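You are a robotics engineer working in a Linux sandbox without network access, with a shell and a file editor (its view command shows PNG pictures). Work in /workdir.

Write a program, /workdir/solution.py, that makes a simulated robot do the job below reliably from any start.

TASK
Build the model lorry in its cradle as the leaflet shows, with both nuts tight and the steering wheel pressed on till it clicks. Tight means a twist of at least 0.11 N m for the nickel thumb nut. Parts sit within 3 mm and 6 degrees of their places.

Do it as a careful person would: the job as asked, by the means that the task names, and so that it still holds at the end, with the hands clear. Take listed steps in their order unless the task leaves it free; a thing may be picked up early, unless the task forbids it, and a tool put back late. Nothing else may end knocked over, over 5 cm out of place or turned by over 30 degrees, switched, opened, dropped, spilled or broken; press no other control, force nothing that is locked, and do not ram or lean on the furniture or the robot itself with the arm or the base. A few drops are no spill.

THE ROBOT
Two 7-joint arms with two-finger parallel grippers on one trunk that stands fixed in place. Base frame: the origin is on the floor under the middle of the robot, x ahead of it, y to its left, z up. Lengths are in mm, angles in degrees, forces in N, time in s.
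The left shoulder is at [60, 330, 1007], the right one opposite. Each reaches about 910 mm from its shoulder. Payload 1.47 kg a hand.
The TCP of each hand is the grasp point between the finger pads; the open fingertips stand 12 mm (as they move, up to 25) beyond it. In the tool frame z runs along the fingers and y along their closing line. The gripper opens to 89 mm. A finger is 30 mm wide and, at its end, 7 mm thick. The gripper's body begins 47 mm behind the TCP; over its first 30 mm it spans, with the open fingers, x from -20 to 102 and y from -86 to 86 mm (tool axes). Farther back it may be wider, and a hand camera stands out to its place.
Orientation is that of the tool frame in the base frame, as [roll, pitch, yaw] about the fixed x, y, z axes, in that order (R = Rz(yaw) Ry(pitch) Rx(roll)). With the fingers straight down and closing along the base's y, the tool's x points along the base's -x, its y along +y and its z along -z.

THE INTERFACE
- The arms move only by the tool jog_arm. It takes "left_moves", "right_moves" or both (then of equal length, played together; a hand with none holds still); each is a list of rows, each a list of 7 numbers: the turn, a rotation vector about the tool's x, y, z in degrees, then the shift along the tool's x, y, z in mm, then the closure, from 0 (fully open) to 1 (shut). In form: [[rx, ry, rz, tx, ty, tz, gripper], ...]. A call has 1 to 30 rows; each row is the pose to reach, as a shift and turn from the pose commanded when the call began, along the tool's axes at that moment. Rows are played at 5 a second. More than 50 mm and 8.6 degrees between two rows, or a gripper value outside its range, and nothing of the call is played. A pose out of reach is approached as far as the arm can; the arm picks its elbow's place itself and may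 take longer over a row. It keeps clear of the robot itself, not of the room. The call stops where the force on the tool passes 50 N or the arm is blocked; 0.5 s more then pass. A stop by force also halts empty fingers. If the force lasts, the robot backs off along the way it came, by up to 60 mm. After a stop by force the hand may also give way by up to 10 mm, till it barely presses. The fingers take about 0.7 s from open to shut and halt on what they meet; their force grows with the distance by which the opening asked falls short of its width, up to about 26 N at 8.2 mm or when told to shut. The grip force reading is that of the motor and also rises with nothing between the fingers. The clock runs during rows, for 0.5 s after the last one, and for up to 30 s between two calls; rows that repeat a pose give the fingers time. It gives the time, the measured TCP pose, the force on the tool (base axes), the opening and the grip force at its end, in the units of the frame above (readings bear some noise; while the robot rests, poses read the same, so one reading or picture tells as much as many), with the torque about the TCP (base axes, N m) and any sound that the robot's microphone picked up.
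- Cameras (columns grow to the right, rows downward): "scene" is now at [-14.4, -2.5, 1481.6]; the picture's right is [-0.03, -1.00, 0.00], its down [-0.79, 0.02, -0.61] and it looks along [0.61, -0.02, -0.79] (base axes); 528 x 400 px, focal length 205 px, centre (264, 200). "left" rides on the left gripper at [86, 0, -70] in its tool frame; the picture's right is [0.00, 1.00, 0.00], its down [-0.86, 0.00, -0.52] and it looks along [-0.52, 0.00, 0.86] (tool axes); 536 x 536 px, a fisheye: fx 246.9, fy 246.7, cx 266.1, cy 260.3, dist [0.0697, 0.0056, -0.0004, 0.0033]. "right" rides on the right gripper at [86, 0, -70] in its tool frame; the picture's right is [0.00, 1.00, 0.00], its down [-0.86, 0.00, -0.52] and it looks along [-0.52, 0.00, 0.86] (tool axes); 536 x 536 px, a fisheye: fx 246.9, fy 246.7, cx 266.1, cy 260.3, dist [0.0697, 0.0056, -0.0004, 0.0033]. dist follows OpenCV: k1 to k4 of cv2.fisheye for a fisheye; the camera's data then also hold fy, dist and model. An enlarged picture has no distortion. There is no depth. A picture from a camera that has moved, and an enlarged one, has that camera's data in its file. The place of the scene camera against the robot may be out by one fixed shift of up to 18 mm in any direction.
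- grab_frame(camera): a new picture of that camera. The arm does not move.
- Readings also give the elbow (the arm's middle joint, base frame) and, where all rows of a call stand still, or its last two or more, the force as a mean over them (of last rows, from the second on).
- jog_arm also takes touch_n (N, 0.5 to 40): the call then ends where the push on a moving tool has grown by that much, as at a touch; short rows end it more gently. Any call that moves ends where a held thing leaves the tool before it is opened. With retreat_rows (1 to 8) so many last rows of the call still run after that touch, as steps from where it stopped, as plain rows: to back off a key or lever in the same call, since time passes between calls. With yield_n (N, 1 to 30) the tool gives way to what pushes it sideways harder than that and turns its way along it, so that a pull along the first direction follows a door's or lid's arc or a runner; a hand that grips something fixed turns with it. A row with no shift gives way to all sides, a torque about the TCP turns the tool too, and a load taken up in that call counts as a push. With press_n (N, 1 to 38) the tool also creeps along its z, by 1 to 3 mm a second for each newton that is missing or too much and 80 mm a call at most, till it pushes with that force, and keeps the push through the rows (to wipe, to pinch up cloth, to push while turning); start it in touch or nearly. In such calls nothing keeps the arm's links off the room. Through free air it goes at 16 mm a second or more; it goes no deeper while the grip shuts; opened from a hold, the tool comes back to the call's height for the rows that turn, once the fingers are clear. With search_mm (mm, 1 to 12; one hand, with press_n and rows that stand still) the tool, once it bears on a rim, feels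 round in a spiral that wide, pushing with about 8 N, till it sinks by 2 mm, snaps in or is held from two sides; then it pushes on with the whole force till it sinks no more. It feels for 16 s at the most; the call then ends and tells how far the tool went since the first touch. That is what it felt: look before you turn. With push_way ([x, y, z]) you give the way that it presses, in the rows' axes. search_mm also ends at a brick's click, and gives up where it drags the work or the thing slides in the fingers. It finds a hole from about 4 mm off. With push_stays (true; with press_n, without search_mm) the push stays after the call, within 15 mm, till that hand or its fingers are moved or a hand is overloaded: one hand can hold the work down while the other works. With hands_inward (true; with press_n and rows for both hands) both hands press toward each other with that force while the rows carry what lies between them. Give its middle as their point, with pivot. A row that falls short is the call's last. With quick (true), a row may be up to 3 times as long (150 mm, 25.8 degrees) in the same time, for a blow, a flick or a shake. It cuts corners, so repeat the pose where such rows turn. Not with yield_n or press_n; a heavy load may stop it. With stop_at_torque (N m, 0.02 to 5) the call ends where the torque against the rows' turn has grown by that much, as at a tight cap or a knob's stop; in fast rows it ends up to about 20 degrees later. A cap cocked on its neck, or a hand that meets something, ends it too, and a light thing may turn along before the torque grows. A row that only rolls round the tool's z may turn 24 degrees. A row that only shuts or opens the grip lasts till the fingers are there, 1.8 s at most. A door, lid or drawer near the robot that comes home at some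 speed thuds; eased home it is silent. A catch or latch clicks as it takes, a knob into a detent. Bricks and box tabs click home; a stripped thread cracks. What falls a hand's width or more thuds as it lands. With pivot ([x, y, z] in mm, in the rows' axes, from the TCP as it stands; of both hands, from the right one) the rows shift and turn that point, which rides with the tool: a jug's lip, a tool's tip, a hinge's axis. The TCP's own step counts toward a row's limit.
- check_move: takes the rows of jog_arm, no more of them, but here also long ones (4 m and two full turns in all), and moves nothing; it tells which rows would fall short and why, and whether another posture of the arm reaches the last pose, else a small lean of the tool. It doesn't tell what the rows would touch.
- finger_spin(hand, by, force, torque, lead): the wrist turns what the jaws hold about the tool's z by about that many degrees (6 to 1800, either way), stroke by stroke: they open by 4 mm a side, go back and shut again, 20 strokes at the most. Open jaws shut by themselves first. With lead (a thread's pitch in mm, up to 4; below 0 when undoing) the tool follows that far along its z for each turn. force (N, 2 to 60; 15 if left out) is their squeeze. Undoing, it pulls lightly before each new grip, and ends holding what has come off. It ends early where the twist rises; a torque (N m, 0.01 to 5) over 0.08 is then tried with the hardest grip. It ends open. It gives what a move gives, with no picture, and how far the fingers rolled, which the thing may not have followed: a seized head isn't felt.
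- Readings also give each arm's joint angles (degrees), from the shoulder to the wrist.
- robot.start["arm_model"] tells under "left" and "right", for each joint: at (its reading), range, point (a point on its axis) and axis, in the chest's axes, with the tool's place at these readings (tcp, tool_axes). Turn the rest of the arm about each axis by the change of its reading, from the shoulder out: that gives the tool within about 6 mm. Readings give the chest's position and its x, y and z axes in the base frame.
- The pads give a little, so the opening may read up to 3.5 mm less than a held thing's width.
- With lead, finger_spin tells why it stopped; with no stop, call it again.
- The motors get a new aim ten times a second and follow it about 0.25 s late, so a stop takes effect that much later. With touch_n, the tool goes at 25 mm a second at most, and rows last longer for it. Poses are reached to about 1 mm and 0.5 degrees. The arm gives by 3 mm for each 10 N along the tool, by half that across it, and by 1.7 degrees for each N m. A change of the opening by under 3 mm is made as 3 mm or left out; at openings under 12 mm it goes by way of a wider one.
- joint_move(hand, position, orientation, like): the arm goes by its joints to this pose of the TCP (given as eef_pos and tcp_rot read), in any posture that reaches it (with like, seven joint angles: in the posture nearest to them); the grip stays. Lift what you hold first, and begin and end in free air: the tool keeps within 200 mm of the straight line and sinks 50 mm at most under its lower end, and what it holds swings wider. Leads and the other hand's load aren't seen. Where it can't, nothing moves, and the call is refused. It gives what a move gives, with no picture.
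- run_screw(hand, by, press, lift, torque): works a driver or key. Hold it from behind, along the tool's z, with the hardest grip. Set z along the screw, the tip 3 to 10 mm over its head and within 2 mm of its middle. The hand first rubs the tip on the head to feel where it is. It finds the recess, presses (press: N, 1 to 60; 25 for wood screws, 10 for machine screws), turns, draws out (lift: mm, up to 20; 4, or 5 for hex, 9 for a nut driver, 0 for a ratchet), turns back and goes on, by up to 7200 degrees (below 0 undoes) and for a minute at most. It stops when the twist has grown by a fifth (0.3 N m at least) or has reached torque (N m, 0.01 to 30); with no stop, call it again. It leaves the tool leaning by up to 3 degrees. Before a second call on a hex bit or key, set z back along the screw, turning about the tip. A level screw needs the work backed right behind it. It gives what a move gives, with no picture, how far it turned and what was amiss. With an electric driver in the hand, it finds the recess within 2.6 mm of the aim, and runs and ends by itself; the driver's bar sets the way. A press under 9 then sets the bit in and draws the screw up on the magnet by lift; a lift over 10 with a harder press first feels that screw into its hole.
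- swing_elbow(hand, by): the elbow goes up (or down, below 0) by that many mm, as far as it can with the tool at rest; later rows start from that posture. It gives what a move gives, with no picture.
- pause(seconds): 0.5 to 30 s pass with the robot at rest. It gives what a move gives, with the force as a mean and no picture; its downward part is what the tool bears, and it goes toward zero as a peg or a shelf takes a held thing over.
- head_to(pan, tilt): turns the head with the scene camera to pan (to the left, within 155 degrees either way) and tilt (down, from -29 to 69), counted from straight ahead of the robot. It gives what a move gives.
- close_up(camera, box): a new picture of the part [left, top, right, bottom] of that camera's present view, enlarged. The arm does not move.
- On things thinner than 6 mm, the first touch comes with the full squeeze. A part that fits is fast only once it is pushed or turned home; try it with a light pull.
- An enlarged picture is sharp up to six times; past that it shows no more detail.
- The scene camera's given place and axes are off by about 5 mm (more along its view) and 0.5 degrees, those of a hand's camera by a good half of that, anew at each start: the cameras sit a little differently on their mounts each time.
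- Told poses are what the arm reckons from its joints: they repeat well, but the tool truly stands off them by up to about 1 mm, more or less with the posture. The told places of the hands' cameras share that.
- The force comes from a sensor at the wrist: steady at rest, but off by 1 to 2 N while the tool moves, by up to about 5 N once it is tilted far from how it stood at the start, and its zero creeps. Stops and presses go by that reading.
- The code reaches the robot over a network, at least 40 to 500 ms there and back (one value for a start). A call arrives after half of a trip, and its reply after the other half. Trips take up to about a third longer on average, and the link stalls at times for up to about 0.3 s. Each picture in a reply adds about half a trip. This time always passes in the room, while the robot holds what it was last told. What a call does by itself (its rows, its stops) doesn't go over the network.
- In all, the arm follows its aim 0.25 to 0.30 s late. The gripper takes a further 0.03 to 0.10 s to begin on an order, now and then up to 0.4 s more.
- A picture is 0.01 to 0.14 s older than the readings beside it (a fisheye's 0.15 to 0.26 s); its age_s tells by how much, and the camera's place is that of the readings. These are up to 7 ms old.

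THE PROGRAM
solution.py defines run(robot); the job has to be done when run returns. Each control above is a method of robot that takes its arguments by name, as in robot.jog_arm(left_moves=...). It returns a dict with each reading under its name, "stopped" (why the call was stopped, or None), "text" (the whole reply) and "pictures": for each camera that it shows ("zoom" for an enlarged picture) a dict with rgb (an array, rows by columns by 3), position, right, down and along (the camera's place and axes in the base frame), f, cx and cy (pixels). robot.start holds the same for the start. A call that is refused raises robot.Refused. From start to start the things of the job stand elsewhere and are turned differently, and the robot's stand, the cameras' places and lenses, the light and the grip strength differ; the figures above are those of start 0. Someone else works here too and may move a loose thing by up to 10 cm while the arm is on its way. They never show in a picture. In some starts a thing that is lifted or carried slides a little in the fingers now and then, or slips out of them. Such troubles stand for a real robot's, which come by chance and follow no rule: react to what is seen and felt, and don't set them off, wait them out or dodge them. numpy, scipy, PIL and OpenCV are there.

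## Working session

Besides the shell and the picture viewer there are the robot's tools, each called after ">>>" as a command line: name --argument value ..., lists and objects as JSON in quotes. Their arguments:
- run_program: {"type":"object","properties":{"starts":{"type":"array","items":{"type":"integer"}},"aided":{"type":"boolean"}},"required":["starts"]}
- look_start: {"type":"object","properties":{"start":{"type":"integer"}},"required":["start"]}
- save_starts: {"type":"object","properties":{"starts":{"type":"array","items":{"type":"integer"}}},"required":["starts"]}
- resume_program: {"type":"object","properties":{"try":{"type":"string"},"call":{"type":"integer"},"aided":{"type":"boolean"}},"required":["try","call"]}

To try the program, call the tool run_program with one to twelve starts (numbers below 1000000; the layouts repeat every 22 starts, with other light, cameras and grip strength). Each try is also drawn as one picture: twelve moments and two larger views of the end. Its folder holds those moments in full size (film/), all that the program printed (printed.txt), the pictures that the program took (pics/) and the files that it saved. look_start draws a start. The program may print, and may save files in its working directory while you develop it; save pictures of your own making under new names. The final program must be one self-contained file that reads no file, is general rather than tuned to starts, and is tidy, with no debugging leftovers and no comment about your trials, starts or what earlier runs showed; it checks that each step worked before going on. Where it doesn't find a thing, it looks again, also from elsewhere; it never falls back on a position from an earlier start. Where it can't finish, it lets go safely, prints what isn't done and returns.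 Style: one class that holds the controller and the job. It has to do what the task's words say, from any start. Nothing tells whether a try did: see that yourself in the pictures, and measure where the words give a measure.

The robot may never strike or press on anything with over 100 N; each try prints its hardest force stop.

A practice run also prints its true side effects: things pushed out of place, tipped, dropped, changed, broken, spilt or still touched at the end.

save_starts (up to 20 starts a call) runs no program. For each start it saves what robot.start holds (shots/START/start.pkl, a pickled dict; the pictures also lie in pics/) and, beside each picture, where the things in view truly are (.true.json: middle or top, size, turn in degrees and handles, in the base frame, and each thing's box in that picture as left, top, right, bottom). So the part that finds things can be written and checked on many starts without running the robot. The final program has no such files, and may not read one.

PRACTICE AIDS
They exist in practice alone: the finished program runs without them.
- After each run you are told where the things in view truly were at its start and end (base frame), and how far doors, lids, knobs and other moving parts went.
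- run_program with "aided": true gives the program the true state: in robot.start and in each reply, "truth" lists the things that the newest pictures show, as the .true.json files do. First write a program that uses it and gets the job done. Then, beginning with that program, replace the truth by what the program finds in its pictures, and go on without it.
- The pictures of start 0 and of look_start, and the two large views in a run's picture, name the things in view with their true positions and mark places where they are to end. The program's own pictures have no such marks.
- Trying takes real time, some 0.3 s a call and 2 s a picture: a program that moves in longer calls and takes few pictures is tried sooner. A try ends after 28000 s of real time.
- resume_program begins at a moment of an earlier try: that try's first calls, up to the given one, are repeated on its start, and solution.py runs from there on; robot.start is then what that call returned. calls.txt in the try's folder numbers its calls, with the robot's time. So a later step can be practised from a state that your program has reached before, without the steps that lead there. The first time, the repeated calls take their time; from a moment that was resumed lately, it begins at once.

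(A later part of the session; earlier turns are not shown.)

```bash
cd /workdir && cat src/2_parts.py && cat dev/loc1.py dev/locall.py dev/off.py
```

```text
# ---------------------------------------------------------------- the kit
# Each thing has its origin in the middle of its underside; x points to the lorry's front.

AXLES = (68, -26, -69)
STUDS = (-22, -74)
PITCH = 12.7
THREAD = 0.8


def pin(x, y, z, height, radius=2.0):
    return turned(x, y, (z, radius), (z + height - 2.2, radius), (z + height, radius - 1))


def side_holes(places, half_width):
    return [(axes(circle(x, z, side * half_width, 2, 12), "xzy"), side * LEFT) for x, z in places for side in (-1, 1)]


def gabled(length, width, eaves, ridge_width, ridge):
    return [np.vstack([box(-length, length, -width, width, 0, eaves),
                       oblong(-length, length, -ridge_width, ridge_width, ridge)])]


def cradle_shape():
    base = np.vstack([oblong(-108, 108, -52, 52, 0, 2.5), oblong(-108, 108, -52, 52, 7.5, 2.5),
                      oblong(-105.6, 105.6, -49.6, 49.6, 10, 1.6)])
    chocks = mirrored([np.vstack([oblong(11, 20, 25, 44, 10), oblong(15, 20, 25, 44, 16)])], "x", "y")
    solids = [base, *mirrored([box(108, 123, -9, 9, 0, 4)], "x"), *(s + x * AHEAD for s in chocks for x in AXLES)]
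    return make_shape(solids, marks=[(oblong(0, 44, 37, 49, 10), UP)], spacing=1.5)


def holder_shape():
    blocks = [cheek + y * LEFT for cheek in mirrored([box(-16, 16, 1.3, 4.6, 4, 11.7)], "y") for y in (-54, -18, 18, 54)]
    return make_shape([box(-54.2, 54.2, -71.8, 71.8, 0, 4), *blocks], spacing=1.5)


def wheel_set_shape():
    wheel = [turned(0, 0, (26, 16.5), (28.3, 18.85), (34.7, 18.85), (37, 16.5)), turned(0, 0, (23, 4), (26, 4))]
    solids = [*mirrored(wheel, "z"), turned(0, 0, (-23, 2), (23, 2))]
    return make_shape([axes(solid, "xzy") + 19 * UP for solid in solids])


def chassis_shape():
    solids = [box(-101, 101, -22, 22, 9, 23), turned(38, 0, (23, 3.5), (45, 3.5)), pin(38, 0, 45, 9),
              *(pin(x, 0, 23, 19, 2.5) for x in STUDS), pin(60, 0, 23, 9), pin(80, 0, 23, 9),
              *mirrored([pin(19, 9, 23, 9), pin(95, 10, 23, 9)], "y")]
    holes = [(circle(PITCH * i, PITCH * j, 23, 2, 12), UP)
             for i in range(-7, 8) for j in (-1, 0, 1) if j or i not in (-6, -2, 3, 5, 6)]
    return make_shape(solids, holes=holes + side_holes([(PITCH * i, 15.3) for i in range(-7, 8)], 22))


def bed_shape():
    post = [box(47.7, 55, 21.7, 29, 10, 26)]
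    for inset in (0, 5):
        post += [box(43.1, 47.7, 28.5 - inset, 28.8 - inset, 10, 26), box(54.5 - inset, 54.8 - inset, 17.1, 21.7, 10, 26)]
    holes = [(circle(PITCH * i, PITCH * j, 10, 2, 12), UP) for i in range(-3, 4) for j in (-1, 1)]
    holes += [(circle(x, 0, 10, 2.7, 12), UP) for x in (-26, 26)]
    return make_shape([box(-55, 55, -29, 29, 8.5, 10), *mirrored(post, "x", "y")], holes=holes)


def nut_shape():
    holes = [(circle(0, 0, 10, 2.75, 16), UP), (circle(0, 0, 0, 2.75, 16), -UP)]
    return make_shape([turned(0, 0, (0, 9.35), (10, 9.35))], holes=holes, spacing=0.5)


def board_shape(length, columns):
    plate = axes(np.vstack([oblong(-length, length, 0, 28, y, 1) for y in (-0.9, 0.9)]), "xzy")
    places = [(PITCH * i, 14 + PITCH * j) for i in range(-columns, columns + 1) for j in (-0.5, 0.5)]
    return make_shape([plate], holes=side_holes(places, 0.9), spacing=0.7)


def seat_shape():
    cushion = np.vstack([oblong(-6, 6, -16, 16, z, 2) for z in (0, 12.7)])
    back = np.vstack([oblong(-6, -2, -16, 16, 12.7, 1), oblong(-6, -2, -16, 16, 26, 1), oblong(-5, -3, -15, 15, 27)])
    holes = [(circle(0, y, z, 2.3, 16), normal) for y in (-9, 9) for z, normal in ((12.7, UP), (0, -UP))]
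    return make_shape([cushion, back], holes=holes, spacing=0.6)


def bonnet_shape():
    slits = [(axes(oblong(x - 0.63, x + 0.63, 7.8, 19.9, 16 * side), "xzy"), side * LEFT)
             for x in range(-12, 13, 4) for side in (-1, 1)]
    return make_shape(gabled(19, 16, 23.7, 8, 31), marks=slits, spacing=0.8)


def radiator_shape():
    slits = [(axes(oblong(y - 0.83, y + 0.83, 3.9, 25.9, 5 * side), "yzx"), side * AHEAD)
             for y in np.arange(-13.5, 14, 3) for side in (-1, 1)]
    return make_shape([*gabled(5, 18, 27.9, 9, 35), turned(0, 0, (35, 2.6), (38.2, 2.6))], marks=slits, spacing=0.8)


def steering_wheel_shape():
    solids = [turned(0, 0, (6.7, 9.43), (8.1, 9.43), (9, 8.7)), turned(0, 0, (0, 4.2), (6.7, 4.2))]
    return make_shape(solids, holes=[(circle(0, 0, 9, 7.4), UP), (circle(0, 0, 9, 2.5, 16), UP)], spacing=0.5)


def cab_shape():
    side = [box(-20, 20, 22.7, 24, 0, 32.2), box(-20, 20, 22.7, 24, 53, 58), *mirrored([box(15, 20, 22.7, 24, 32.2, 53)], "x")]
    end = [box(18.7, 20, -22.7, 22.7, 6, 39), box(18.7, 20, -22.7, 22.7, 53, 58), *mirrored([box(18.7, 20, 18, 22.7, 39, 53)], "y")]
    return make_shape(mirrored(side, "y") + mirrored(end, "x"), holes=side_holes([(PITCH * i, 16.3) for i in (-1, 0, 1)], 24))


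def roof_shape():
    lid = np.vstack([*(oblong(-22, 22, -26, 26, z, 2.1) for z in (7.85, 12.15)),
                     *(oblong(-20.2, 20.2, -24.2, 24.2, z, 0.8) for z in (6, 14))])
    plug = np.vstack([box(-18.3, 18.3, -22.3, 22.3, 3, 6), oblong(-16.5, 16.5, -20.5, 20.5, 0)])
    return make_shape([lid, plug], spacing=0.8)


def turns(axis, angles, height=0.0):
    """Poses that turn a thing about an axis through the point at that height over its origin."""
    return np.array([flat(z=height) @ pose(turn=angle * axis) @ flat(z=-height) for angle in angles])


def combined(first, second):
    return (first[:, None] @ second).reshape(-1, 4, 4)


def pinch(axis, width, height=0.0):
    """A way to hold a thing: a frame midway between two of its faces with y across them, and their distance."""
    return pose(height * UP, {"x": -90 * UP, "y": 0 * UP, "z": 90 * AHEAD}[axis]), width


def make_kind(name, shape, colour, pinches=(), count=1, period=180, flip=None, spin=None):
    """period: the turn about z that leaves it as it was; flip, spin: axes about which a half turn or any turn does."""
    middle = np.array([0, 0, np.mean([shape.solids[0][:, 2].min(), shape.solids[0][:, 2].max()])])
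    alike = turns(UP, np.arange(0, 360, period))
    if flip is not None:
        alike = combined(alike, turns(flip, HALF_TURN, middle[2]))
    if spin is not None:
        alike = combined(alike, turns(spin, np.arange(-75, 91, 15), middle[2]))
    return SimpleNamespace(name=name, shape=shape, colour=colour, pinches=pinches, holds=None, count=count, period=period,
                           alike=alike, spin=spin, middle=middle, size=np.linalg.norm(np.ptp(shape.corners, axis=0)))


HALF_TURN = (0, 180)
CRADLE = make_kind("cradle", cradle_shape(), "wood", period=360)
HOLDER = make_kind("board holder", holder_shape(), "wood")
WHEEL_SET = make_kind("wheel set", wheel_set_shape(), "black", [pinch("x", 4), pinch("x", 37.7)], 3, spin=LEFT)
CHASSIS = make_kind("chassis", chassis_shape(), "purple", [pinch("y", 44), pinch("z", 14, 16)], period=360)
BED = make_kind("load bed", bed_shape(), "cream", [pinch("y", 58)])
NUT = make_kind("nut", nut_shape(), "nickel", [pinch("y", 19)], 2, flip=LEFT, spin=UP)
END_BOARD = make_kind("end board", board_shape(20.7, 1), "purple",
                      [pinch("y", 1.8), pinch("x", 41.4), pinch("z", 28, 14)], 2, flip=LEFT)
SIDE_BOARD = make_kind("side board", board_shape(46.6, 3), "purple", [pinch("y", 1.8), pinch("z", 28, 14)], 2, flip=LEFT)
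SEAT = make_kind("seat", seat_shape(), "red", [pinch("y", 32), pinch("x", 12)], period=360)
BONNET = make_kind("bonnet", bonnet_shape(), "teal", [pinch("y", 32), pinch("x", 38)])
RADIATOR = make_kind("radiator", radiator_shape(), "brass", [pinch("y", 36), pinch("x", 10)])
STEERING_WHEEL = make_kind("steering wheel", steering_wheel_shape(), "black", [pinch("y", 19), pinch("y", 8.4)], spin=UP)
CAB = make_kind("cab", cab_shape(), "cream", [pinch("y", 48), pinch("x", 40)])
ROOF = make_kind("roof", roof_shape(), "teal", [pinch("y", 52), pinch("x", 44)])
LOOSE = (HOLDER, WHEEL_SET, CHASSIS, BED, NUT, SEAT, BONNET, RADIATOR, STEERING_WHEEL, CAB, ROOF)
BOARDS = (END_BOARD, SIDE_BOARD)
BOARDS_IN_HOLDER = ((SIDE_BOARD, -54), (SIDE_BOARD, -18), (END_BOARD, 18), (END_BOARD, 54))


def make_step(kind, guides, seats, entry, rest=0.0):
    """seats: its places in the first guide's frame; entry, rest: how far above them it engages, and stands till fastened."""
    return SimpleNamespace(kind=kind, guides=guides, seats=seats, entry=entry, rest=rest)


FRONT = (CHASSIS, SEAT, BONNET, RADIATOR, STEERING_WHEEL)
LEAFLET = (
    make_step(WHEEL_SET, (CRADLE,), [flat(x, 0, 10) for x in AXLES], 7),
    make_step(CHASSIS, (CRADLE, WHEEL_SET), [flat(0, 0, 22)], 10),
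    make_step(BED, FRONT, [flat(-48, 0, 23)], 19),
    make_step(NUT, (BED,), [flat(x, 0, 10) for x in (-26, 26)], 10, rest=5.3),
    make_step(END_BOARD, (BED,), [flat(x, 0, 10, 90) for x in (-52.15, 52.15)], 16),
    make_step(SIDE_BOARD, (BED,), [flat(0, y, 10) for y in (-26.2, 26.2)], 16),
    make_step(SEAT, FRONT, [flat(19, 0, 23)], 9),
    make_step(BONNET, FRONT, [flat(70, 0, 23)], 9),
    make_step(RADIATOR, FRONT, [flat(95, 0, 23)], 31),
    make_step(STEERING_WHEEL, FRONT, [flat(38, 0, 45)], 9, rest=2),
    make_step(CAB, FRONT, [flat(29.9, 0, 17)], 31),
    make_step(ROOF, (CAB,), [flat(0, 0, 52)], 6),
)
RANK = {kind.name: number for number, kind in enumerate((CRADLE, *(step.kind for step in LEAFLET), HOLDER))}
import sys; sys.path.insert(0,'/workdir/dev')
from off import *
def case(f):
    kind,views,things,place,level,truth=harness.restore(J,f)
    for v in views: v.mask=None
    return kind,[J.weighed(v,kind,things) for v in views],things,place,level,truth
def screens(things,place): return [(t.kind.shape,t.pose) for t in things if np.linalg.norm(t.pose[:3,3]-place)<180]
if __name__=='__main__':
    f=glob.glob(rundir(sys.argv[1])+'/dbg/%s_case.pkl'%sys.argv[2])[0]
    kind,views,things,place,level,truth=case(f)
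    t0=time.time(); th=J.locate(kind,views,screens(things,place),place,level); print(time.time()-t0,th.score,J.moved(th.pose,kind.middle),place,[(t['name'],t.get('centre'),t.get('tilt')) for t in truth or [] if kind.name in t['name']])
    ims=[draw(v,[(kind.shape,th.pose)],screens(things,place)) for v in views]+[np.repeat((v.evidence*255).astype(np.uint8)[...,None],3,2) for v in views]
    ims=[cv2.resize(i,(440,440)) for i in ims]
    cv2.imwrite('m1.png',np.vstack([np.hstack(ims[:3]),np.hstack(ims[3:])])[...,::-1])
from loc1 import *
import re
from multiprocessing import Pool
def one(f):
    kind,views,things,place,level,truth=case(f)
    th=J.locate(kind,views,screens(things,place),place,level); m=J.moved(th.pose,kind.middle); c=J.moved(th.pose,(kind.shape.corners.min(0)+kind.shape.corners.max(0))/2)
    known=[J.moved(t.pose,(kind.shape.corners.min(0)+kind.shape.corners.max(0))/2) for t in things if t.kind is kind]
    tr=[t for t in truth or [] if kind.name in t['name'] and not (kind is J.CAB and 'roof' in t['name']) and 'centre' in t and all(np.linalg.norm(k-t['centre'])>7 for k in known)]
    t=min(tr,key=lambda t:np.linalg.norm(t['centre']-c),default=None)
    return '%s %s %s %.2f tilt %d '%(f.split('/')[-3],f.split('/')[-1][:-9],kind.name,th.score,J.tilt_of(th.pose[:3,2]))+('err %.0f off %.0f z%d tilt %s'%(np.linalg.norm(t['centre']-c),np.linalg.norm(t['centre']-place),t['centre'][2]-740,t.get('tilt')) if t else 'at %s'%c.round())
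if __name__=='__main__':
    fs=[f for f in sorted(glob.glob('/workdir/runs/*/dbg/*_case.pkl')) if re.search(sys.argv[1],f) and not (len(sys.argv)>2 and re.search(sys.argv[2],f))]
    J.LOG=lambda *a:None
    with Pool(2) as p:
        for r in p.imap(one,fs): print(r)
import sys,pickle,glob,types,time,cv2; sys.path.insert(0,'/workdir/dev')
import harness,numpy as np
from show import mont,lab
J=harness.load(); J.LOG=lambda *a:print(*a); J.SHOW=J.KEEP=J.CHECK=lambda *a,**k:None
def rundir(run): return min(glob.glob('/workdir/runs/%s*'%run),key=len)
def state(run,call):
    st,extra=harness.restore(J,rundir(run)+'/state_%03d.pkl'%call)
    b=J.LorryBuilder.__new__(J.LorryBuilder); vars(b).update(st); harness.upgrade(J,b); return b,types.SimpleNamespace(**extra)
def dbg(run,pat): return [pickle.load(open(f,'rb')) for f in sorted(glob.glob(rundir(run)+'/dbg/'+pat+'*.pkl'))]
def draw(view,items,screens=(),col=(255,0,255)):
    im=view.rgb.copy()
    for sh,T in items:
        for u in J.visible_edges(sh,T,view,screens,600).pixels: cv2.circle(im,tuple(np.round(u*8).astype(int)),6,col,-1,cv2.LINE_AA,3)
    return im
```

```bash
cd /workdir && cat src/4_plan.py && cat dev/harness.py
```

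```text
# ---------------------------------------------------------------- hands and holds

HANDS = ("left", "right")
SENSE = {"left": -1, "right": 1}  # the arms' joints count as mirror images
FULL_OPENING = 89.0
MOST_TILT = 76
CAMERA_MOUNT = pose((86.3, 0, -70.2), (0, -31.13, 0)) @ flat(yaw=90)


def tool_pose(position, yaw, lean=0.0, side=0.0):
    """The tool pointing down with its camera side towards yaw; lean swings the fingertips that way."""
    T = flat(*position)
    T[:3, :3] = Rotation.from_euler("xyz", (180 + side, -lean, yaw), degrees=True).as_matrix()
    return T


def angles_of(tool):
    roll, pitch, yaw = Rotation.from_matrix(tool[:3, :3]).as_euler("xyz", degrees=True)
    return np.array([yaw, -pitch, wrap(roll - 180)])


def heading(vector):
    return np.degrees(np.arctan2(vector[..., 1], vector[..., 0]))


def gap_between(one, other):
    """The distance and the angle between two poses."""
    return np.linalg.norm(one[:3, 3] - other[:3, 3]), np.linalg.norm(turn_of(one @ inverse(other)))


def between(start, end, step=45.0, turn=7.5):
    """Poses along the straight way from start to end, no farther apart than step and turn."""
    shift, spin = end[:3, 3] - start[:3, 3], turn_of(end @ inverse(start))
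    count = int(max(np.linalg.norm(shift) / step, np.linalg.norm(spin) / turn)) + 1
    return [nudged(start, np.r_[shift, spin] * i / count) for i in range(1, count + 1)]


def stretch_of(shoulder, tools):
    """How far the wrist is from the shoulder for tool poses; the straight arm gives 649."""
    offset = tools[..., :3, 3] - 247 * tools[..., :3, 2] - shoulder
    along = (offset * tools[..., :3, 2]).sum(-1)
    return np.hypot(along, np.sqrt((offset ** 2).sum(-1) - along ** 2) - 76)


def strain_of(shoulder, tools):
    """How awkward tool poses are for an arm; infinite where it cannot take them and lift from them."""
    stretch = np.maximum(stretch_of(shoulder, tools), stretch_of(shoulder - 45 * UP, tools))
    wrist = tools[..., :3, 3] - 247 * tools[..., :3, 2] - shoulder
    near = np.minimum(*(np.linalg.norm(v[..., :2], axis=-1) for v in (wrist, tools[..., :3, 3] - shoulder)))
    roll = abs(wrap(heading(tools[..., :3, 0]) - heading(wrist)))
    tilt = tilt_of(-tools[..., :3, 2])
    strain = tilt / 12 + (np.maximum(stretch - 600, 0) + np.maximum(roll - 115, 0) + np.maximum(280 - near, 0) / 2) / 25
    return np.where((stretch < 642) & (near > 210) & (roll < 160), strain, np.inf)


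def way_out(tool):
    """The steepest way up that keeps a thing between the jaws."""
    way = UP - tool[2, 1] * tool[:3, 1]
    return way / np.linalg.norm(way)


def tip_of(opening):
    """How far the fingertips stand beyond the TCP."""
    return np.interp(opening, (0, 8, 22, 36, 49, 62, 75, 89), (24.5, 25.4, 25.4, 24.7, 23.3, 21, 17.4, 12))


def opening_for(width):
    return max(width + 8, 13)


def hand_boxes(inner, outer):
    """Boxes (x0, x1, y0, y1, z0, z1) round the hand's half on +y, for jaws between two openings. Fingers first."""
    tip = tip_of(inner)
    fingers = [(-15, 15, inner / 2, outer / 2 + thick, tip_of(outer) - high, tip - low)
               for low, high, thick in ((0, 17, 7), (17, 39, 11.5), (39, 50, 16), (50, 60, 30))]
    return np.array([*fingers, (-22, 22, 0, 68 + 0.23 * outer, -115, tip - 60), (-24, 108, 0, 28, -120, -44),
                     (-46, 46, 0, 55, -170, -70), (-55, 55, 0, 55, -310, -170)])


def hand_screen(opening):
    """The parts of the hand that can hide things from its camera."""
    solids = mirrored([box(*bounds) for bounds in hand_boxes(opening + 0.4, opening + 0.4)[:4]], "y")
    solids += [box(-16, 16, -80, 80, -70, tip_of(opening) - 60), box(-38, 38, -50, 50, -120, -47)]
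    return SimpleNamespace(solids=solids, planes=[planes_of(solid) for solid in solids])


def gaps_to(tools, boxes, points):
    """The distances of points from the hand's boxes; either the tool poses or the points may be many."""
    local = np.einsum("...i,...ij->...j", points - tools[..., :3, 3], tools[..., :3, :3])[..., None, :]
    local[..., 1] = abs(local[..., 1])
    gaps = np.maximum(np.maximum(boxes[:, ::2] - local, local - boxes[:, 1::2]), 0)
    return np.sqrt(np.einsum("...i,...i", gaps, gaps).min(-1))


def nearest_to(tool, boxes, cloud):
    """The distance from the hand's boxes to the nearest of the points, up to 20, and that point."""
    local = (cloud - tool[:3, 3]) @ tool[:3, :3]
    local[:, 1] = abs(local[:, 1])
    near = cloud[((local > boxes[:, ::2].min(0) - 20) & (local < boxes[:, 1::2].max(0) + 20)).all(1)]
    gaps = gaps_to(tool, boxes, near)
    return (min(gaps.min(), 20), near[gaps.argmin()]) if len(near) else (20, None)


def clearance(tool, boxes, cloud):
    return nearest_to(tool, boxes, cloud)[0]


def lowest_of(tools, boxes):
    """The height of the boxes' lowest corner for tool poses."""
    corners = np.vstack([box(x0, x1, -y1, y1, z0, z1) for x0, x1, _, y1, z0, z1 in boxes])
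    return (tools[..., 2, :3] @ corners.T).min(-1) + tools[..., 2, 3]


def thinned(cloud, middle):
    """Fewer points, the more so the farther they are from the middle; the highest of each cell stays."""
    cloud = cloud[np.argsort(-cloud[:, 2])]
    cell = 2.0 ** np.searchsorted((45, 70, 130), np.linalg.norm(cloud[:, :2] - middle[:2], axis=1))
    keys = np.floor(cloud / cell[:, None] / (1.3, 1.3, 3)) @ (1, 4096, 4096 ** 2) + cell * 4096 ** 3
    return cloud[np.unique(keys, return_index=True)[1]]


def holds_of(kind, frame, width):
    """For each way the tool may point at a thing: the places from which it pinches it, and how poor a hold each is."""
    cloud, middle = moved(inverse(frame), kind.shape.cloud), moved(inverse(frame), kind.middle)
    face = cloud[(abs(cloud[:, 1] - width / 2) < 0.35) & (abs(cloud[:, 0]) < 55)]
    sides = np.ptp(face[:, ::2], axis=0)
    thin = kind in BOARDS and sides.min() < 2
    face = face[np.unique(np.round(face / (1 if thin else max(2, np.sqrt(sides.prod()) / 14))), axis=0, return_index=True)[1]]
    for camera_side, lean in itertools.product(HALF_TURN, range(-180, 180, 10)):
        T = tool_pose((0, 0, 0), camera_side, lean)
        spots, weight = face @ T[:3, [0, 2]], middle @ T[:3, [0, 2]]
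        tips = lattice(weight[0] + np.arange(-36, 37, 2), np.arange(spots[:, 1].min() + 2, spots[:, 1].max() + 7), 0)
        tips = tips.reshape(-1, 3)[:, :2]
        depth, aside = tips[:, 1:] - spots[:, 1], tips[:, :1] - spots[:, 0]
        inset = np.minimum(np.minimum(depth, 35 - depth), 15 - abs(aside))
        good = inset.max(1) > (0.3 if thin else 2)
        tips, inset = tips[good], inset[good]
        share = (inset > 0) / (inset > 0).sum(1, keepdims=True)
        centre = share @ spots
        spread = np.sqrt(np.maximum(share @ (spots ** 2).sum(1) - (centre ** 2).sum(1), 0))
        lever = abs((centre - weight) @ (AHEAD @ T[:3, [0, 2]]))
        costs = (0.6 * np.maximum(7 - inset.max(1), 0) + lever / 12 + 6 / (1 + spread)
                 + abs(tips[:, 0] - centre[:, 0]) / 15 + np.maximum(tips[:, 1] - centre[:, 1] - 10, 0) / 30)
        fair = costs < costs.min() + (11 if thin else 5)
        places = moved(frame, (tips[fair] - (0, tip_of(width))) @ T[:3, [0, 2]].T)
        yield SimpleNamespace(width=width, turn=frame @ T, places=places, costs=costs[fair])


def cheapest(costs, sides, limit):
    """The hold whose cost, with the strain and crowding on each side, is least and under the limit.

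    A side is (tool poses by hold and choice, strains, room so far, boxes, cloud). Each point found to be
    in the way of one candidate is tried on all the others. Gives the cost, the hold and its choices.
    """
    while True:
        burdens = [np.where(room > 1.4, strains + np.maximum(6 / np.maximum(room, 1) - 0.5, 0), np.inf)
                   for _, strains, room, _, _ in sides]
        totals = costs + sum(burden.min(1) for burden in burdens)
        hold = totals.argmin()
        if totals[hold] >= limit:
            return None
        choices, settled = [burden[hold].argmin() for burden in burdens], True
        for (tools, _, room, boxes, cloud), choice, burden in zip(sides, choices, burdens):
            gap, point = nearest_to(tools[hold, choice], boxes, cloud)
            if gap < 0.97 * min(room[hold, choice], 12):
                alive = (totals - burden.min(1).clip(max=1e6))[:, None] + burden < limit
                room[alive] = np.minimum(room[alive], gaps_to(tools[alive], boxes, point))
                settled = False
        if settled:
            return totals[hold], hold, choices
import os,sys,glob,types,time,pickle,numpy as np
sys.path.insert(0,'/workdir/dev')
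np.set_printoptions(suppress=True,linewidth=250,precision=2)
def load():
    src=''.join(open(f).read() for f in sorted(glob.glob('/workdir/src/*.py')))
    m=types.ModuleType('job'); import linecache; linecache.cache['job.py']=(len(src),None,src.splitlines(True),'job.py')
    exec(compile(src,'job.py','exec'),m.__dict__); return m
class Spy:
    b=None
    def __init__(s,r):
        s.r=r; s.start=r.start; s.Refused=r.Refused; s.out=open('log.txt','w',buffering=1); s.n=0; s.t0=time.time()
    def truth(s): return getattr(s,'__dict__').get('last',{}).get('truth')
    def log(s,*a): print(*a,file=s.out)
    def __getattr__(s,name):
        def f(**k):
            t=time.time(); s.n+=1
            try: r=getattr(s.r,name)(**k)
            except Exception as e: s.log(s.n,name,'REFUSED',e); raise
            h=k.get('hand') or k.get('camera') or ('left' if 'left_moves' in k else 'right' if 'right_moves' in k else getattr(s,'h','right')); s.h=h; s.last=r
            opt={a:b for a,b in k.items() if 'moves' not in a and a not in('hand','camera','position','orientation','like')}
            if h+'_eef_pos' in r:
                extra={a:b for a,b in r.items() if not a.startswith(('left_','right_','chest','head','stopped in')) and 'joints allow' not in a and a not in('t','text','stopped','pictures','truth')}
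                s.log(s.n,'%.0f/%.0f'%(time.time()-s.t0,r['t']),name[:5],h[0],len(k.get(h+'_moves',[])),opt or '',r[h+'_eef_pos'],r[h+'_tcp_rot'],'w',r[h+'_gripper_width'],'F',r[h+'_force'],np.round(r[h+'_joint angles']).astype(int).tolist(),(r['stopped'] or '')[:70],extra or '')
            if getattr(s,'b',None) is not None and s.b.held is not None and r.get('pictures') and r.get('truth'):
                Ti=np.linalg.inv(s.b.tool(h)); c=[(Ti@np.r_[t['centre'],1],t) for t in r['truth'] if s.b.held.kind.name in t['name'] and 'centre' in t]
                if c: p,t=min(c,key=lambda x:np.linalg.norm(x[0])); s.log('   truth in hand',p[:3],'tilt',t.get('tilt'))
            elif name=='check_move': s.log(s.n,'check',r['text'][:200])
            if 'left the tool' in (r.get('stopped') or '') and os.path.exists('/workdir/dev/ABORT'): print('SLIP',s.b.held and s.b.held.kind.name,s.n); s.r.pause(seconds=1); raise RuntimeError('slip')
            return r
        return f
def hooks(J,spy):
    import cv2,os
    J.LOG=spy.log; os.makedirs('dbg',exist_ok=True)
    def SHOW(tag,view,items,*info,screens=()):
        ims=[]
        for v in view if isinstance(view,list) else [view]:
            im=v.rgb.copy()
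            for sh,T in items:
                for u in J.visible_edges(sh,T,v,screens,500).pixels: cv2.circle(im,tuple(np.round(u*8).astype(int)),6,(255,0,255),-1,cv2.LINE_AA,3)
            ims.append(cv2.resize(im,(536,536)))
        im=np.hstack(ims)
        cv2.putText(im,f'{spy.n} {tag}',(4,18),0,.6,(255,255,0),1,cv2.LINE_AA)
        cv2.imwrite(f'dbg/{spy.n:03d}_{tag.replace(" ","_")}.jpg',im[...,::-1]); spy.log('  ',tag,*[np.round(x,2).tolist() if tag[:6]=='search' else np.round(x,2) for x in info])
        if tag[:5] not in('lorry','locat'): pickle.dump((slim(view),[T for _,T in items]),open(f'dbg/{spy.n:03d}_{tag.replace(" ","_")}.pkl','wb'))
    J.SHOW=SHOW
    def KEEP(name,x):
        if name=='locate': save(J,(x[0],[slim(v) for v in x[1]],*x[2:],spy.truth()),'dbg/%03d_case.pkl'%spy.n)
        else: pickle.dump(x,open(name+'.pkl','wb'))
    J.KEEP=KEEP
def slim(v): return types.SimpleNamespace(**{**{k:x for k,x in vars(v).items() if k not in('evidence','depth')},'mask':None})
def named(J):
    d={k:v for k,v in vars(J).items() if k.isupper() and isinstance(v,types.SimpleNamespace)}
    for i,st in enumerate(J.LEAFLET):
        d['step%d'%i]=st
        for j,x in enumerate(st.seats): d['seat%d_%d'%(i,j)]=x
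    return d
def save(J,obj,f):
    ids={id(v):k for k,v in named(J).items()}
    class P(pickle.Pickler):
        def persistent_id(s,o): return ids.get(id(o))
    P(open(f,'wb')).dump(obj)
def restore(J,f):
    d=named(J)
    class U(pickle.Unpickler):
        def persistent_load(s,k): return d[k]
    return U(open(f,'rb')).load()
def upgrade(J,b):
    for k,v in dict(failed_holds=[],searches=0).items(): vars(b).setdefault(k,v)
    for v in b.lens.values():
        if 'tone' not in vars(v): v.tone=J.tone_of(v.rgb); v.mask=None
    for t in b.things: vars(t).setdefault('untouched',True)
def inject(J,b,spy,p,seed):
    """dev: open the jaws at a random moment of a carry"""
    rng=np.random.default_rng(seed); play=b.play; st={}
    def wrapped(hand,poses,opening=None,**opt):
        if b.held is None: st.clear()
        elif not opt:
            if 'left' not in st: st['left']=int(rng.choice([rng.integers(1,4),rng.integers(3,26)],p=[.3,.7])) if rng.random()<p(b.held) else 10**6
            if st['left']<len(poses):
                play(hand,poses[:st['left']]+poses[st['left']-1:st['left']] or poses[:1],opening); th=b.held; b.held=None
                w=b.width(hand); play(hand,[b.tool(hand)]*2,min(w+6,89)); play(hand,[b.tool(hand)]*2,0)
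                spy.log('INJECT',th.kind.name,'height',J.moved(b.tool(hand)@J.inverse(th.grip),th.kind.shape.corners)[:,2].min().round()-740,'w',b.width(hand)); b.held=th; st['left']=10**6
                if b.width(hand)<w-1 or b.width(hand)<0.5: b.lose(hand)
            st['left']-=len(poses)
        return play(hand,poses,opening,**opt)
    b.play=wrapped
def main(robot,run=None,call=0,then=None,drop=0):
    import traceback
    J=load(); spy=Spy(robot); hooks(J,spy); extra=None
    if run:
        st,extra=restore(J,min(glob.glob('/workdir/runs/%s*/state_%03d.pkl'%(run,call)),key=len))
        b=J.LorryBuilder.__new__(J.LorryBuilder); vars(b).update(st); b.robot=spy; spy.n=call
        upgrade(J,b)
    else: b=J.LorryBuilder(spy)
    def CHECK(loc={}):
        save(J,({k:v for k,v in vars(b).items() if k!='robot' and not callable(v)},{k:v for k,v in loc.items() if k in('step','plan','seat')}),'state_%03d.pkl'%spy.n)
    J.CHECK=CHECK; spy.b=b
    class Fresh:
        def __contains__(s,i): return not any(i==id(t) for t in located)
    located=[]; fresh=Fresh(); loc=J.locate
    J.locate=lambda *a: (located.append(loc(*a)),located[-1])[1]
    if drop: inject(J,b,spy,lambda th:drop if th.score!=th.score or id(th) in fresh else drop/5,int(time.time()))
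    try: then(J,b,types.SimpleNamespace(**extra)) if then else b.run()
    except Exception as e: spy.log(traceback.format_exc()); print('EXC',repr(e)[:200])
```

```bash
cd /workdir && OMP_NUM_THREADS=1 python3 dev/loc1.py 045_start10 179 && cat src/1_geo.py | sed -n 1,400p | grep -n "^def \|^[A-Z_]* =" 
```

```text
7.554805278778076 0.7277600792119477 [ 433.02 -303.87  777.01] [ 434.25 -296.48  759.49] [('lorry chassis', [433.0, -304.0, 789.0], 0)]
17:def wrap(angle, period=360.0):
21:def pose(position=(0, 0, 0), turn=(0, 0, 0)):
29:def flat(x=0.0, y=0.0, z=0.0, yaw=0.0):
33:def inverse(T):
37:def moved(T, points):
41:def yaw_of(T):
45:def tilt_of(axis):
49:def turn_of(T):
53:def nudged(T, step):
60:def project(view, points):
72:def shows(view, point, margin=0):
78:def rays_of(view, pixels):
85:def on_level(view, pixels, z):
91:def seen_from(view, frame):
99:def box(x0, x1, y0, y1, z0, z1):
103:def circle(x, y, z, radius, sides=24):
108:def oblong(x0, x1, y0, y1, z, corner=0.0):
117:def turned(x, y, *rings):
122:def axes(points, order):
127:def mirrored(solids, *names):
133:def planes_of(solid):
138:def skin_of(solid, faces, spacing=3.5):
146:def make_shape(solids, marks=(), holes=(), spacing=1.0):
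188:def merged(members):
201:def cast(eye, rays, screens):
218:def hidden(points, eye, screens):
225:def visible_edges(shape, T, view, screens=(), most=900):
250:def edge_strength(view, edges, offsets):
276:def edge_rows(shape, T, views, screens, offsets, most=900):
286:def saturated(contrast):
290:def search(shape, T, views, reach, screens=(), pitch=0.5):
309:def peaks_of(contrast, offsets):
317:def nearest_peaks(places, worth, expected, width):
324:def refine(shape, T, views, freedom, screens=(), grain=0.12):
343:def apparent_gap(shape, one, other, view):
```

View /workdir/m1.png

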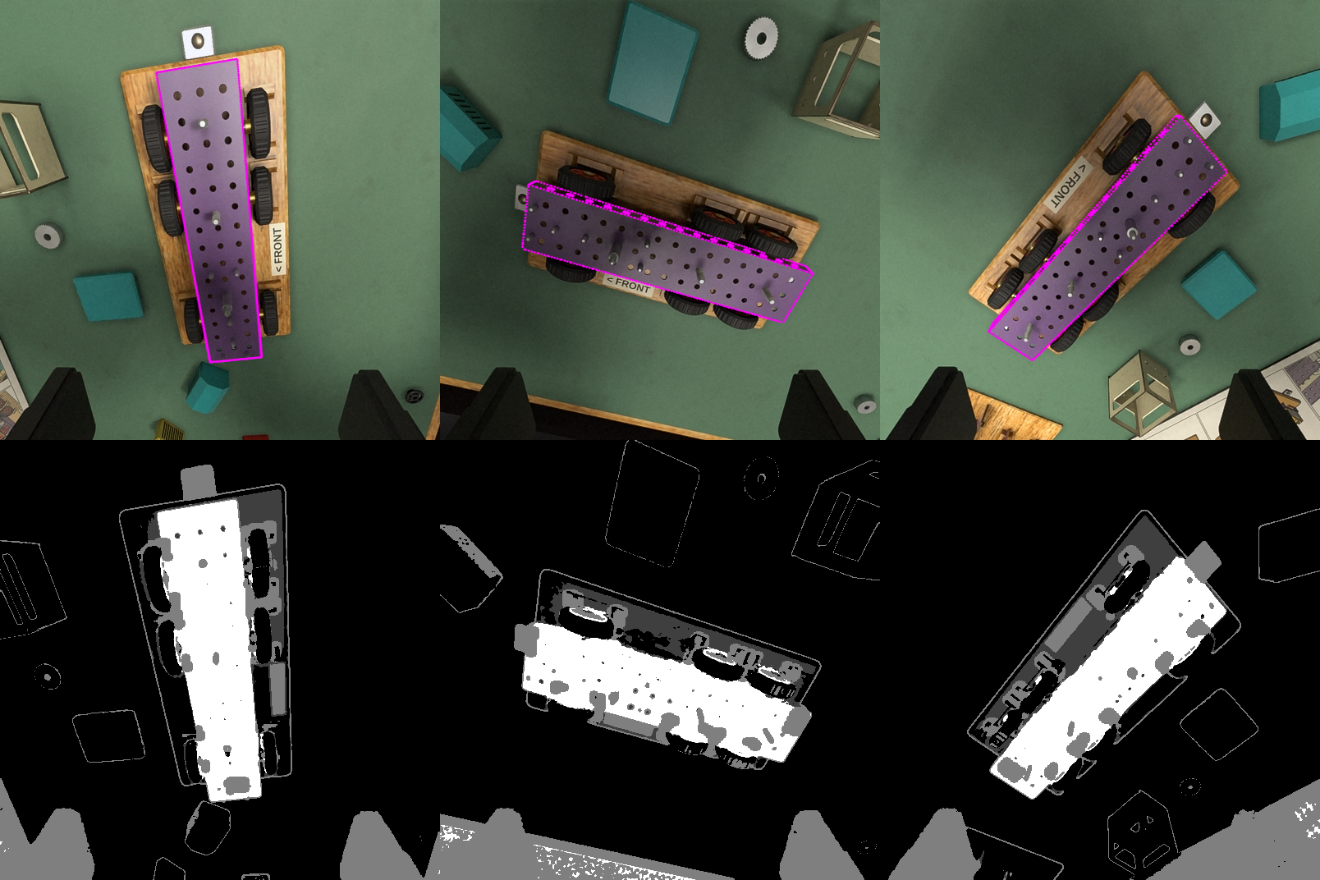

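```bash
cd /workdir && sed -n 286,347p src/1_geo.py && cat dev/ed.py
```

```text
def saturated(contrast):
    return contrast ** 2 / (contrast ** 2 + 0.1 ** 2)


def search(shape, T, views, reach, screens=(), pitch=0.5):
    """The best pose on a grid round T; reach gives the half range of each of the six freedoms."""
    radius = np.linalg.norm(shape.corners - shape.corners.mean(0), axis=1).max()
    unit = np.repeat([1.0, np.radians(radius)], 3)
    counts = np.round(np.asarray(reach) * unit / pitch).astype(int)
    grid = np.array(list(itertools.product(*(range(-n, n + 1) for n in counts)))) * pitch / unit
    half = int(np.linalg.norm(counts[:3]) + counts[3:].sum()) + 3
    contrast, weight, slopes, _ = edge_rows(shape, T, views, screens, np.arange(-half, half + 1) * pitch, 400)
    if len(weight) < 8:
        return T, 0.0
    gain = saturated(contrast)
    gain = (gain - 0.7 * cv2.blur(gain, (7, 1))) * weight[:, None] / weight.sum()
    rows = (np.arange(len(weight)) * gain.shape[1])[:, None]
    scores = np.concatenate([
        gain.ravel()[rows + np.clip(np.rint(slopes @ part.T / pitch).astype(int) + half, 0, 2 * half)].sum(0)
        for part in np.array_split(grid, len(grid) // 2000 + 1)])
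    return nudged(T, grid[scores.argmax()]), scores.max()


def peaks_of(contrast, offsets):
    """Sub-sample places of the profiles' maxima and their worth (0 where there is no maximum)."""
    left, middle, right = contrast[:, :-2], contrast[:, 1:-1], contrast[:, 2:]
    top = (middle > left) & (middle >= right)
    shift = np.where(top, (left - right) / np.minimum(2 * (left - 2 * middle + right), -1e-9), 0)
    return offsets[1:-1] + shift * (offsets[1] - offsets[0]), top * saturated(middle)


def nearest_peaks(places, worth, expected, width):
    merit = worth * np.exp(-0.5 * ((places - expected[:, None]) / width) ** 2)
    best = merit.argmax(1)
    rows = np.arange(len(best))
    return places[rows, best], merit[rows, best]


def refine(shape, T, views, freedom, screens=(), grain=0.12):
    """Settle T on the picture's edges; freedom is how far each of the six may be off. Gives pose and score."""
    freedom, offsets = np.asarray(freedom, float), np.arange(-16, 17) * grain
    total, score = np.zeros(6), 0.0
    for widths in ((6, 5, 4, 3), (3, 2.5, 2, 2, 2)):
        contrast, weight, slopes, _ = edge_rows(shape, T, views, screens, offsets)
        if len(weight) < 8:
            return T, 0.0
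        places, worth = peaks_of(contrast, offsets)
        step = np.zeros(6)
        for width in np.repeat(widths, 2):
            target, merit = nearest_peaks(places, worth, slopes @ step, width * grain)
            trust = weight * merit / (6 * grain) ** 2
            stiff = 1 / (freedom + 1e-6) ** 2
            step = np.linalg.solve(slopes.T * trust @ slopes + np.diag(stiff), slopes.T @ (trust * target) - stiff * total)
        T, total, score = nudged(T, step), total + step, np.average(merit, weights=weight)
    return T, score


def apparent_gap(shape, one, other, view):
    """How far apart, in mm, the edges of a shape appear in a view at two poses."""
    edges = visible_edges(shape, one, view)
    shifts = ((moved(other @ inverse(one), edges.points) - edges.points) * edges.across).sum(1)
    return np.sqrt((edges.weight * shifts ** 2).sum() / (edges.weight.sum() + 1e-9))
def sub(f,a,b,n=1):
    f='/workdir/src/'+f if '/' not in f else f
    s=open(f).read(); assert s.count(a)>=1,(f,a); open(f,'w').write(s.replace(a,b) if n==0 else s.replace(a,b,n))
def cut(f,start,end,new):
    f='/workdir/src/'+f if '/' not in f else f
    s=open(f).read(); i=s.index(start); j=s.index(end,i) if end else len(s); open(f,'w').write(s[:i]+new+s[j:])
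```

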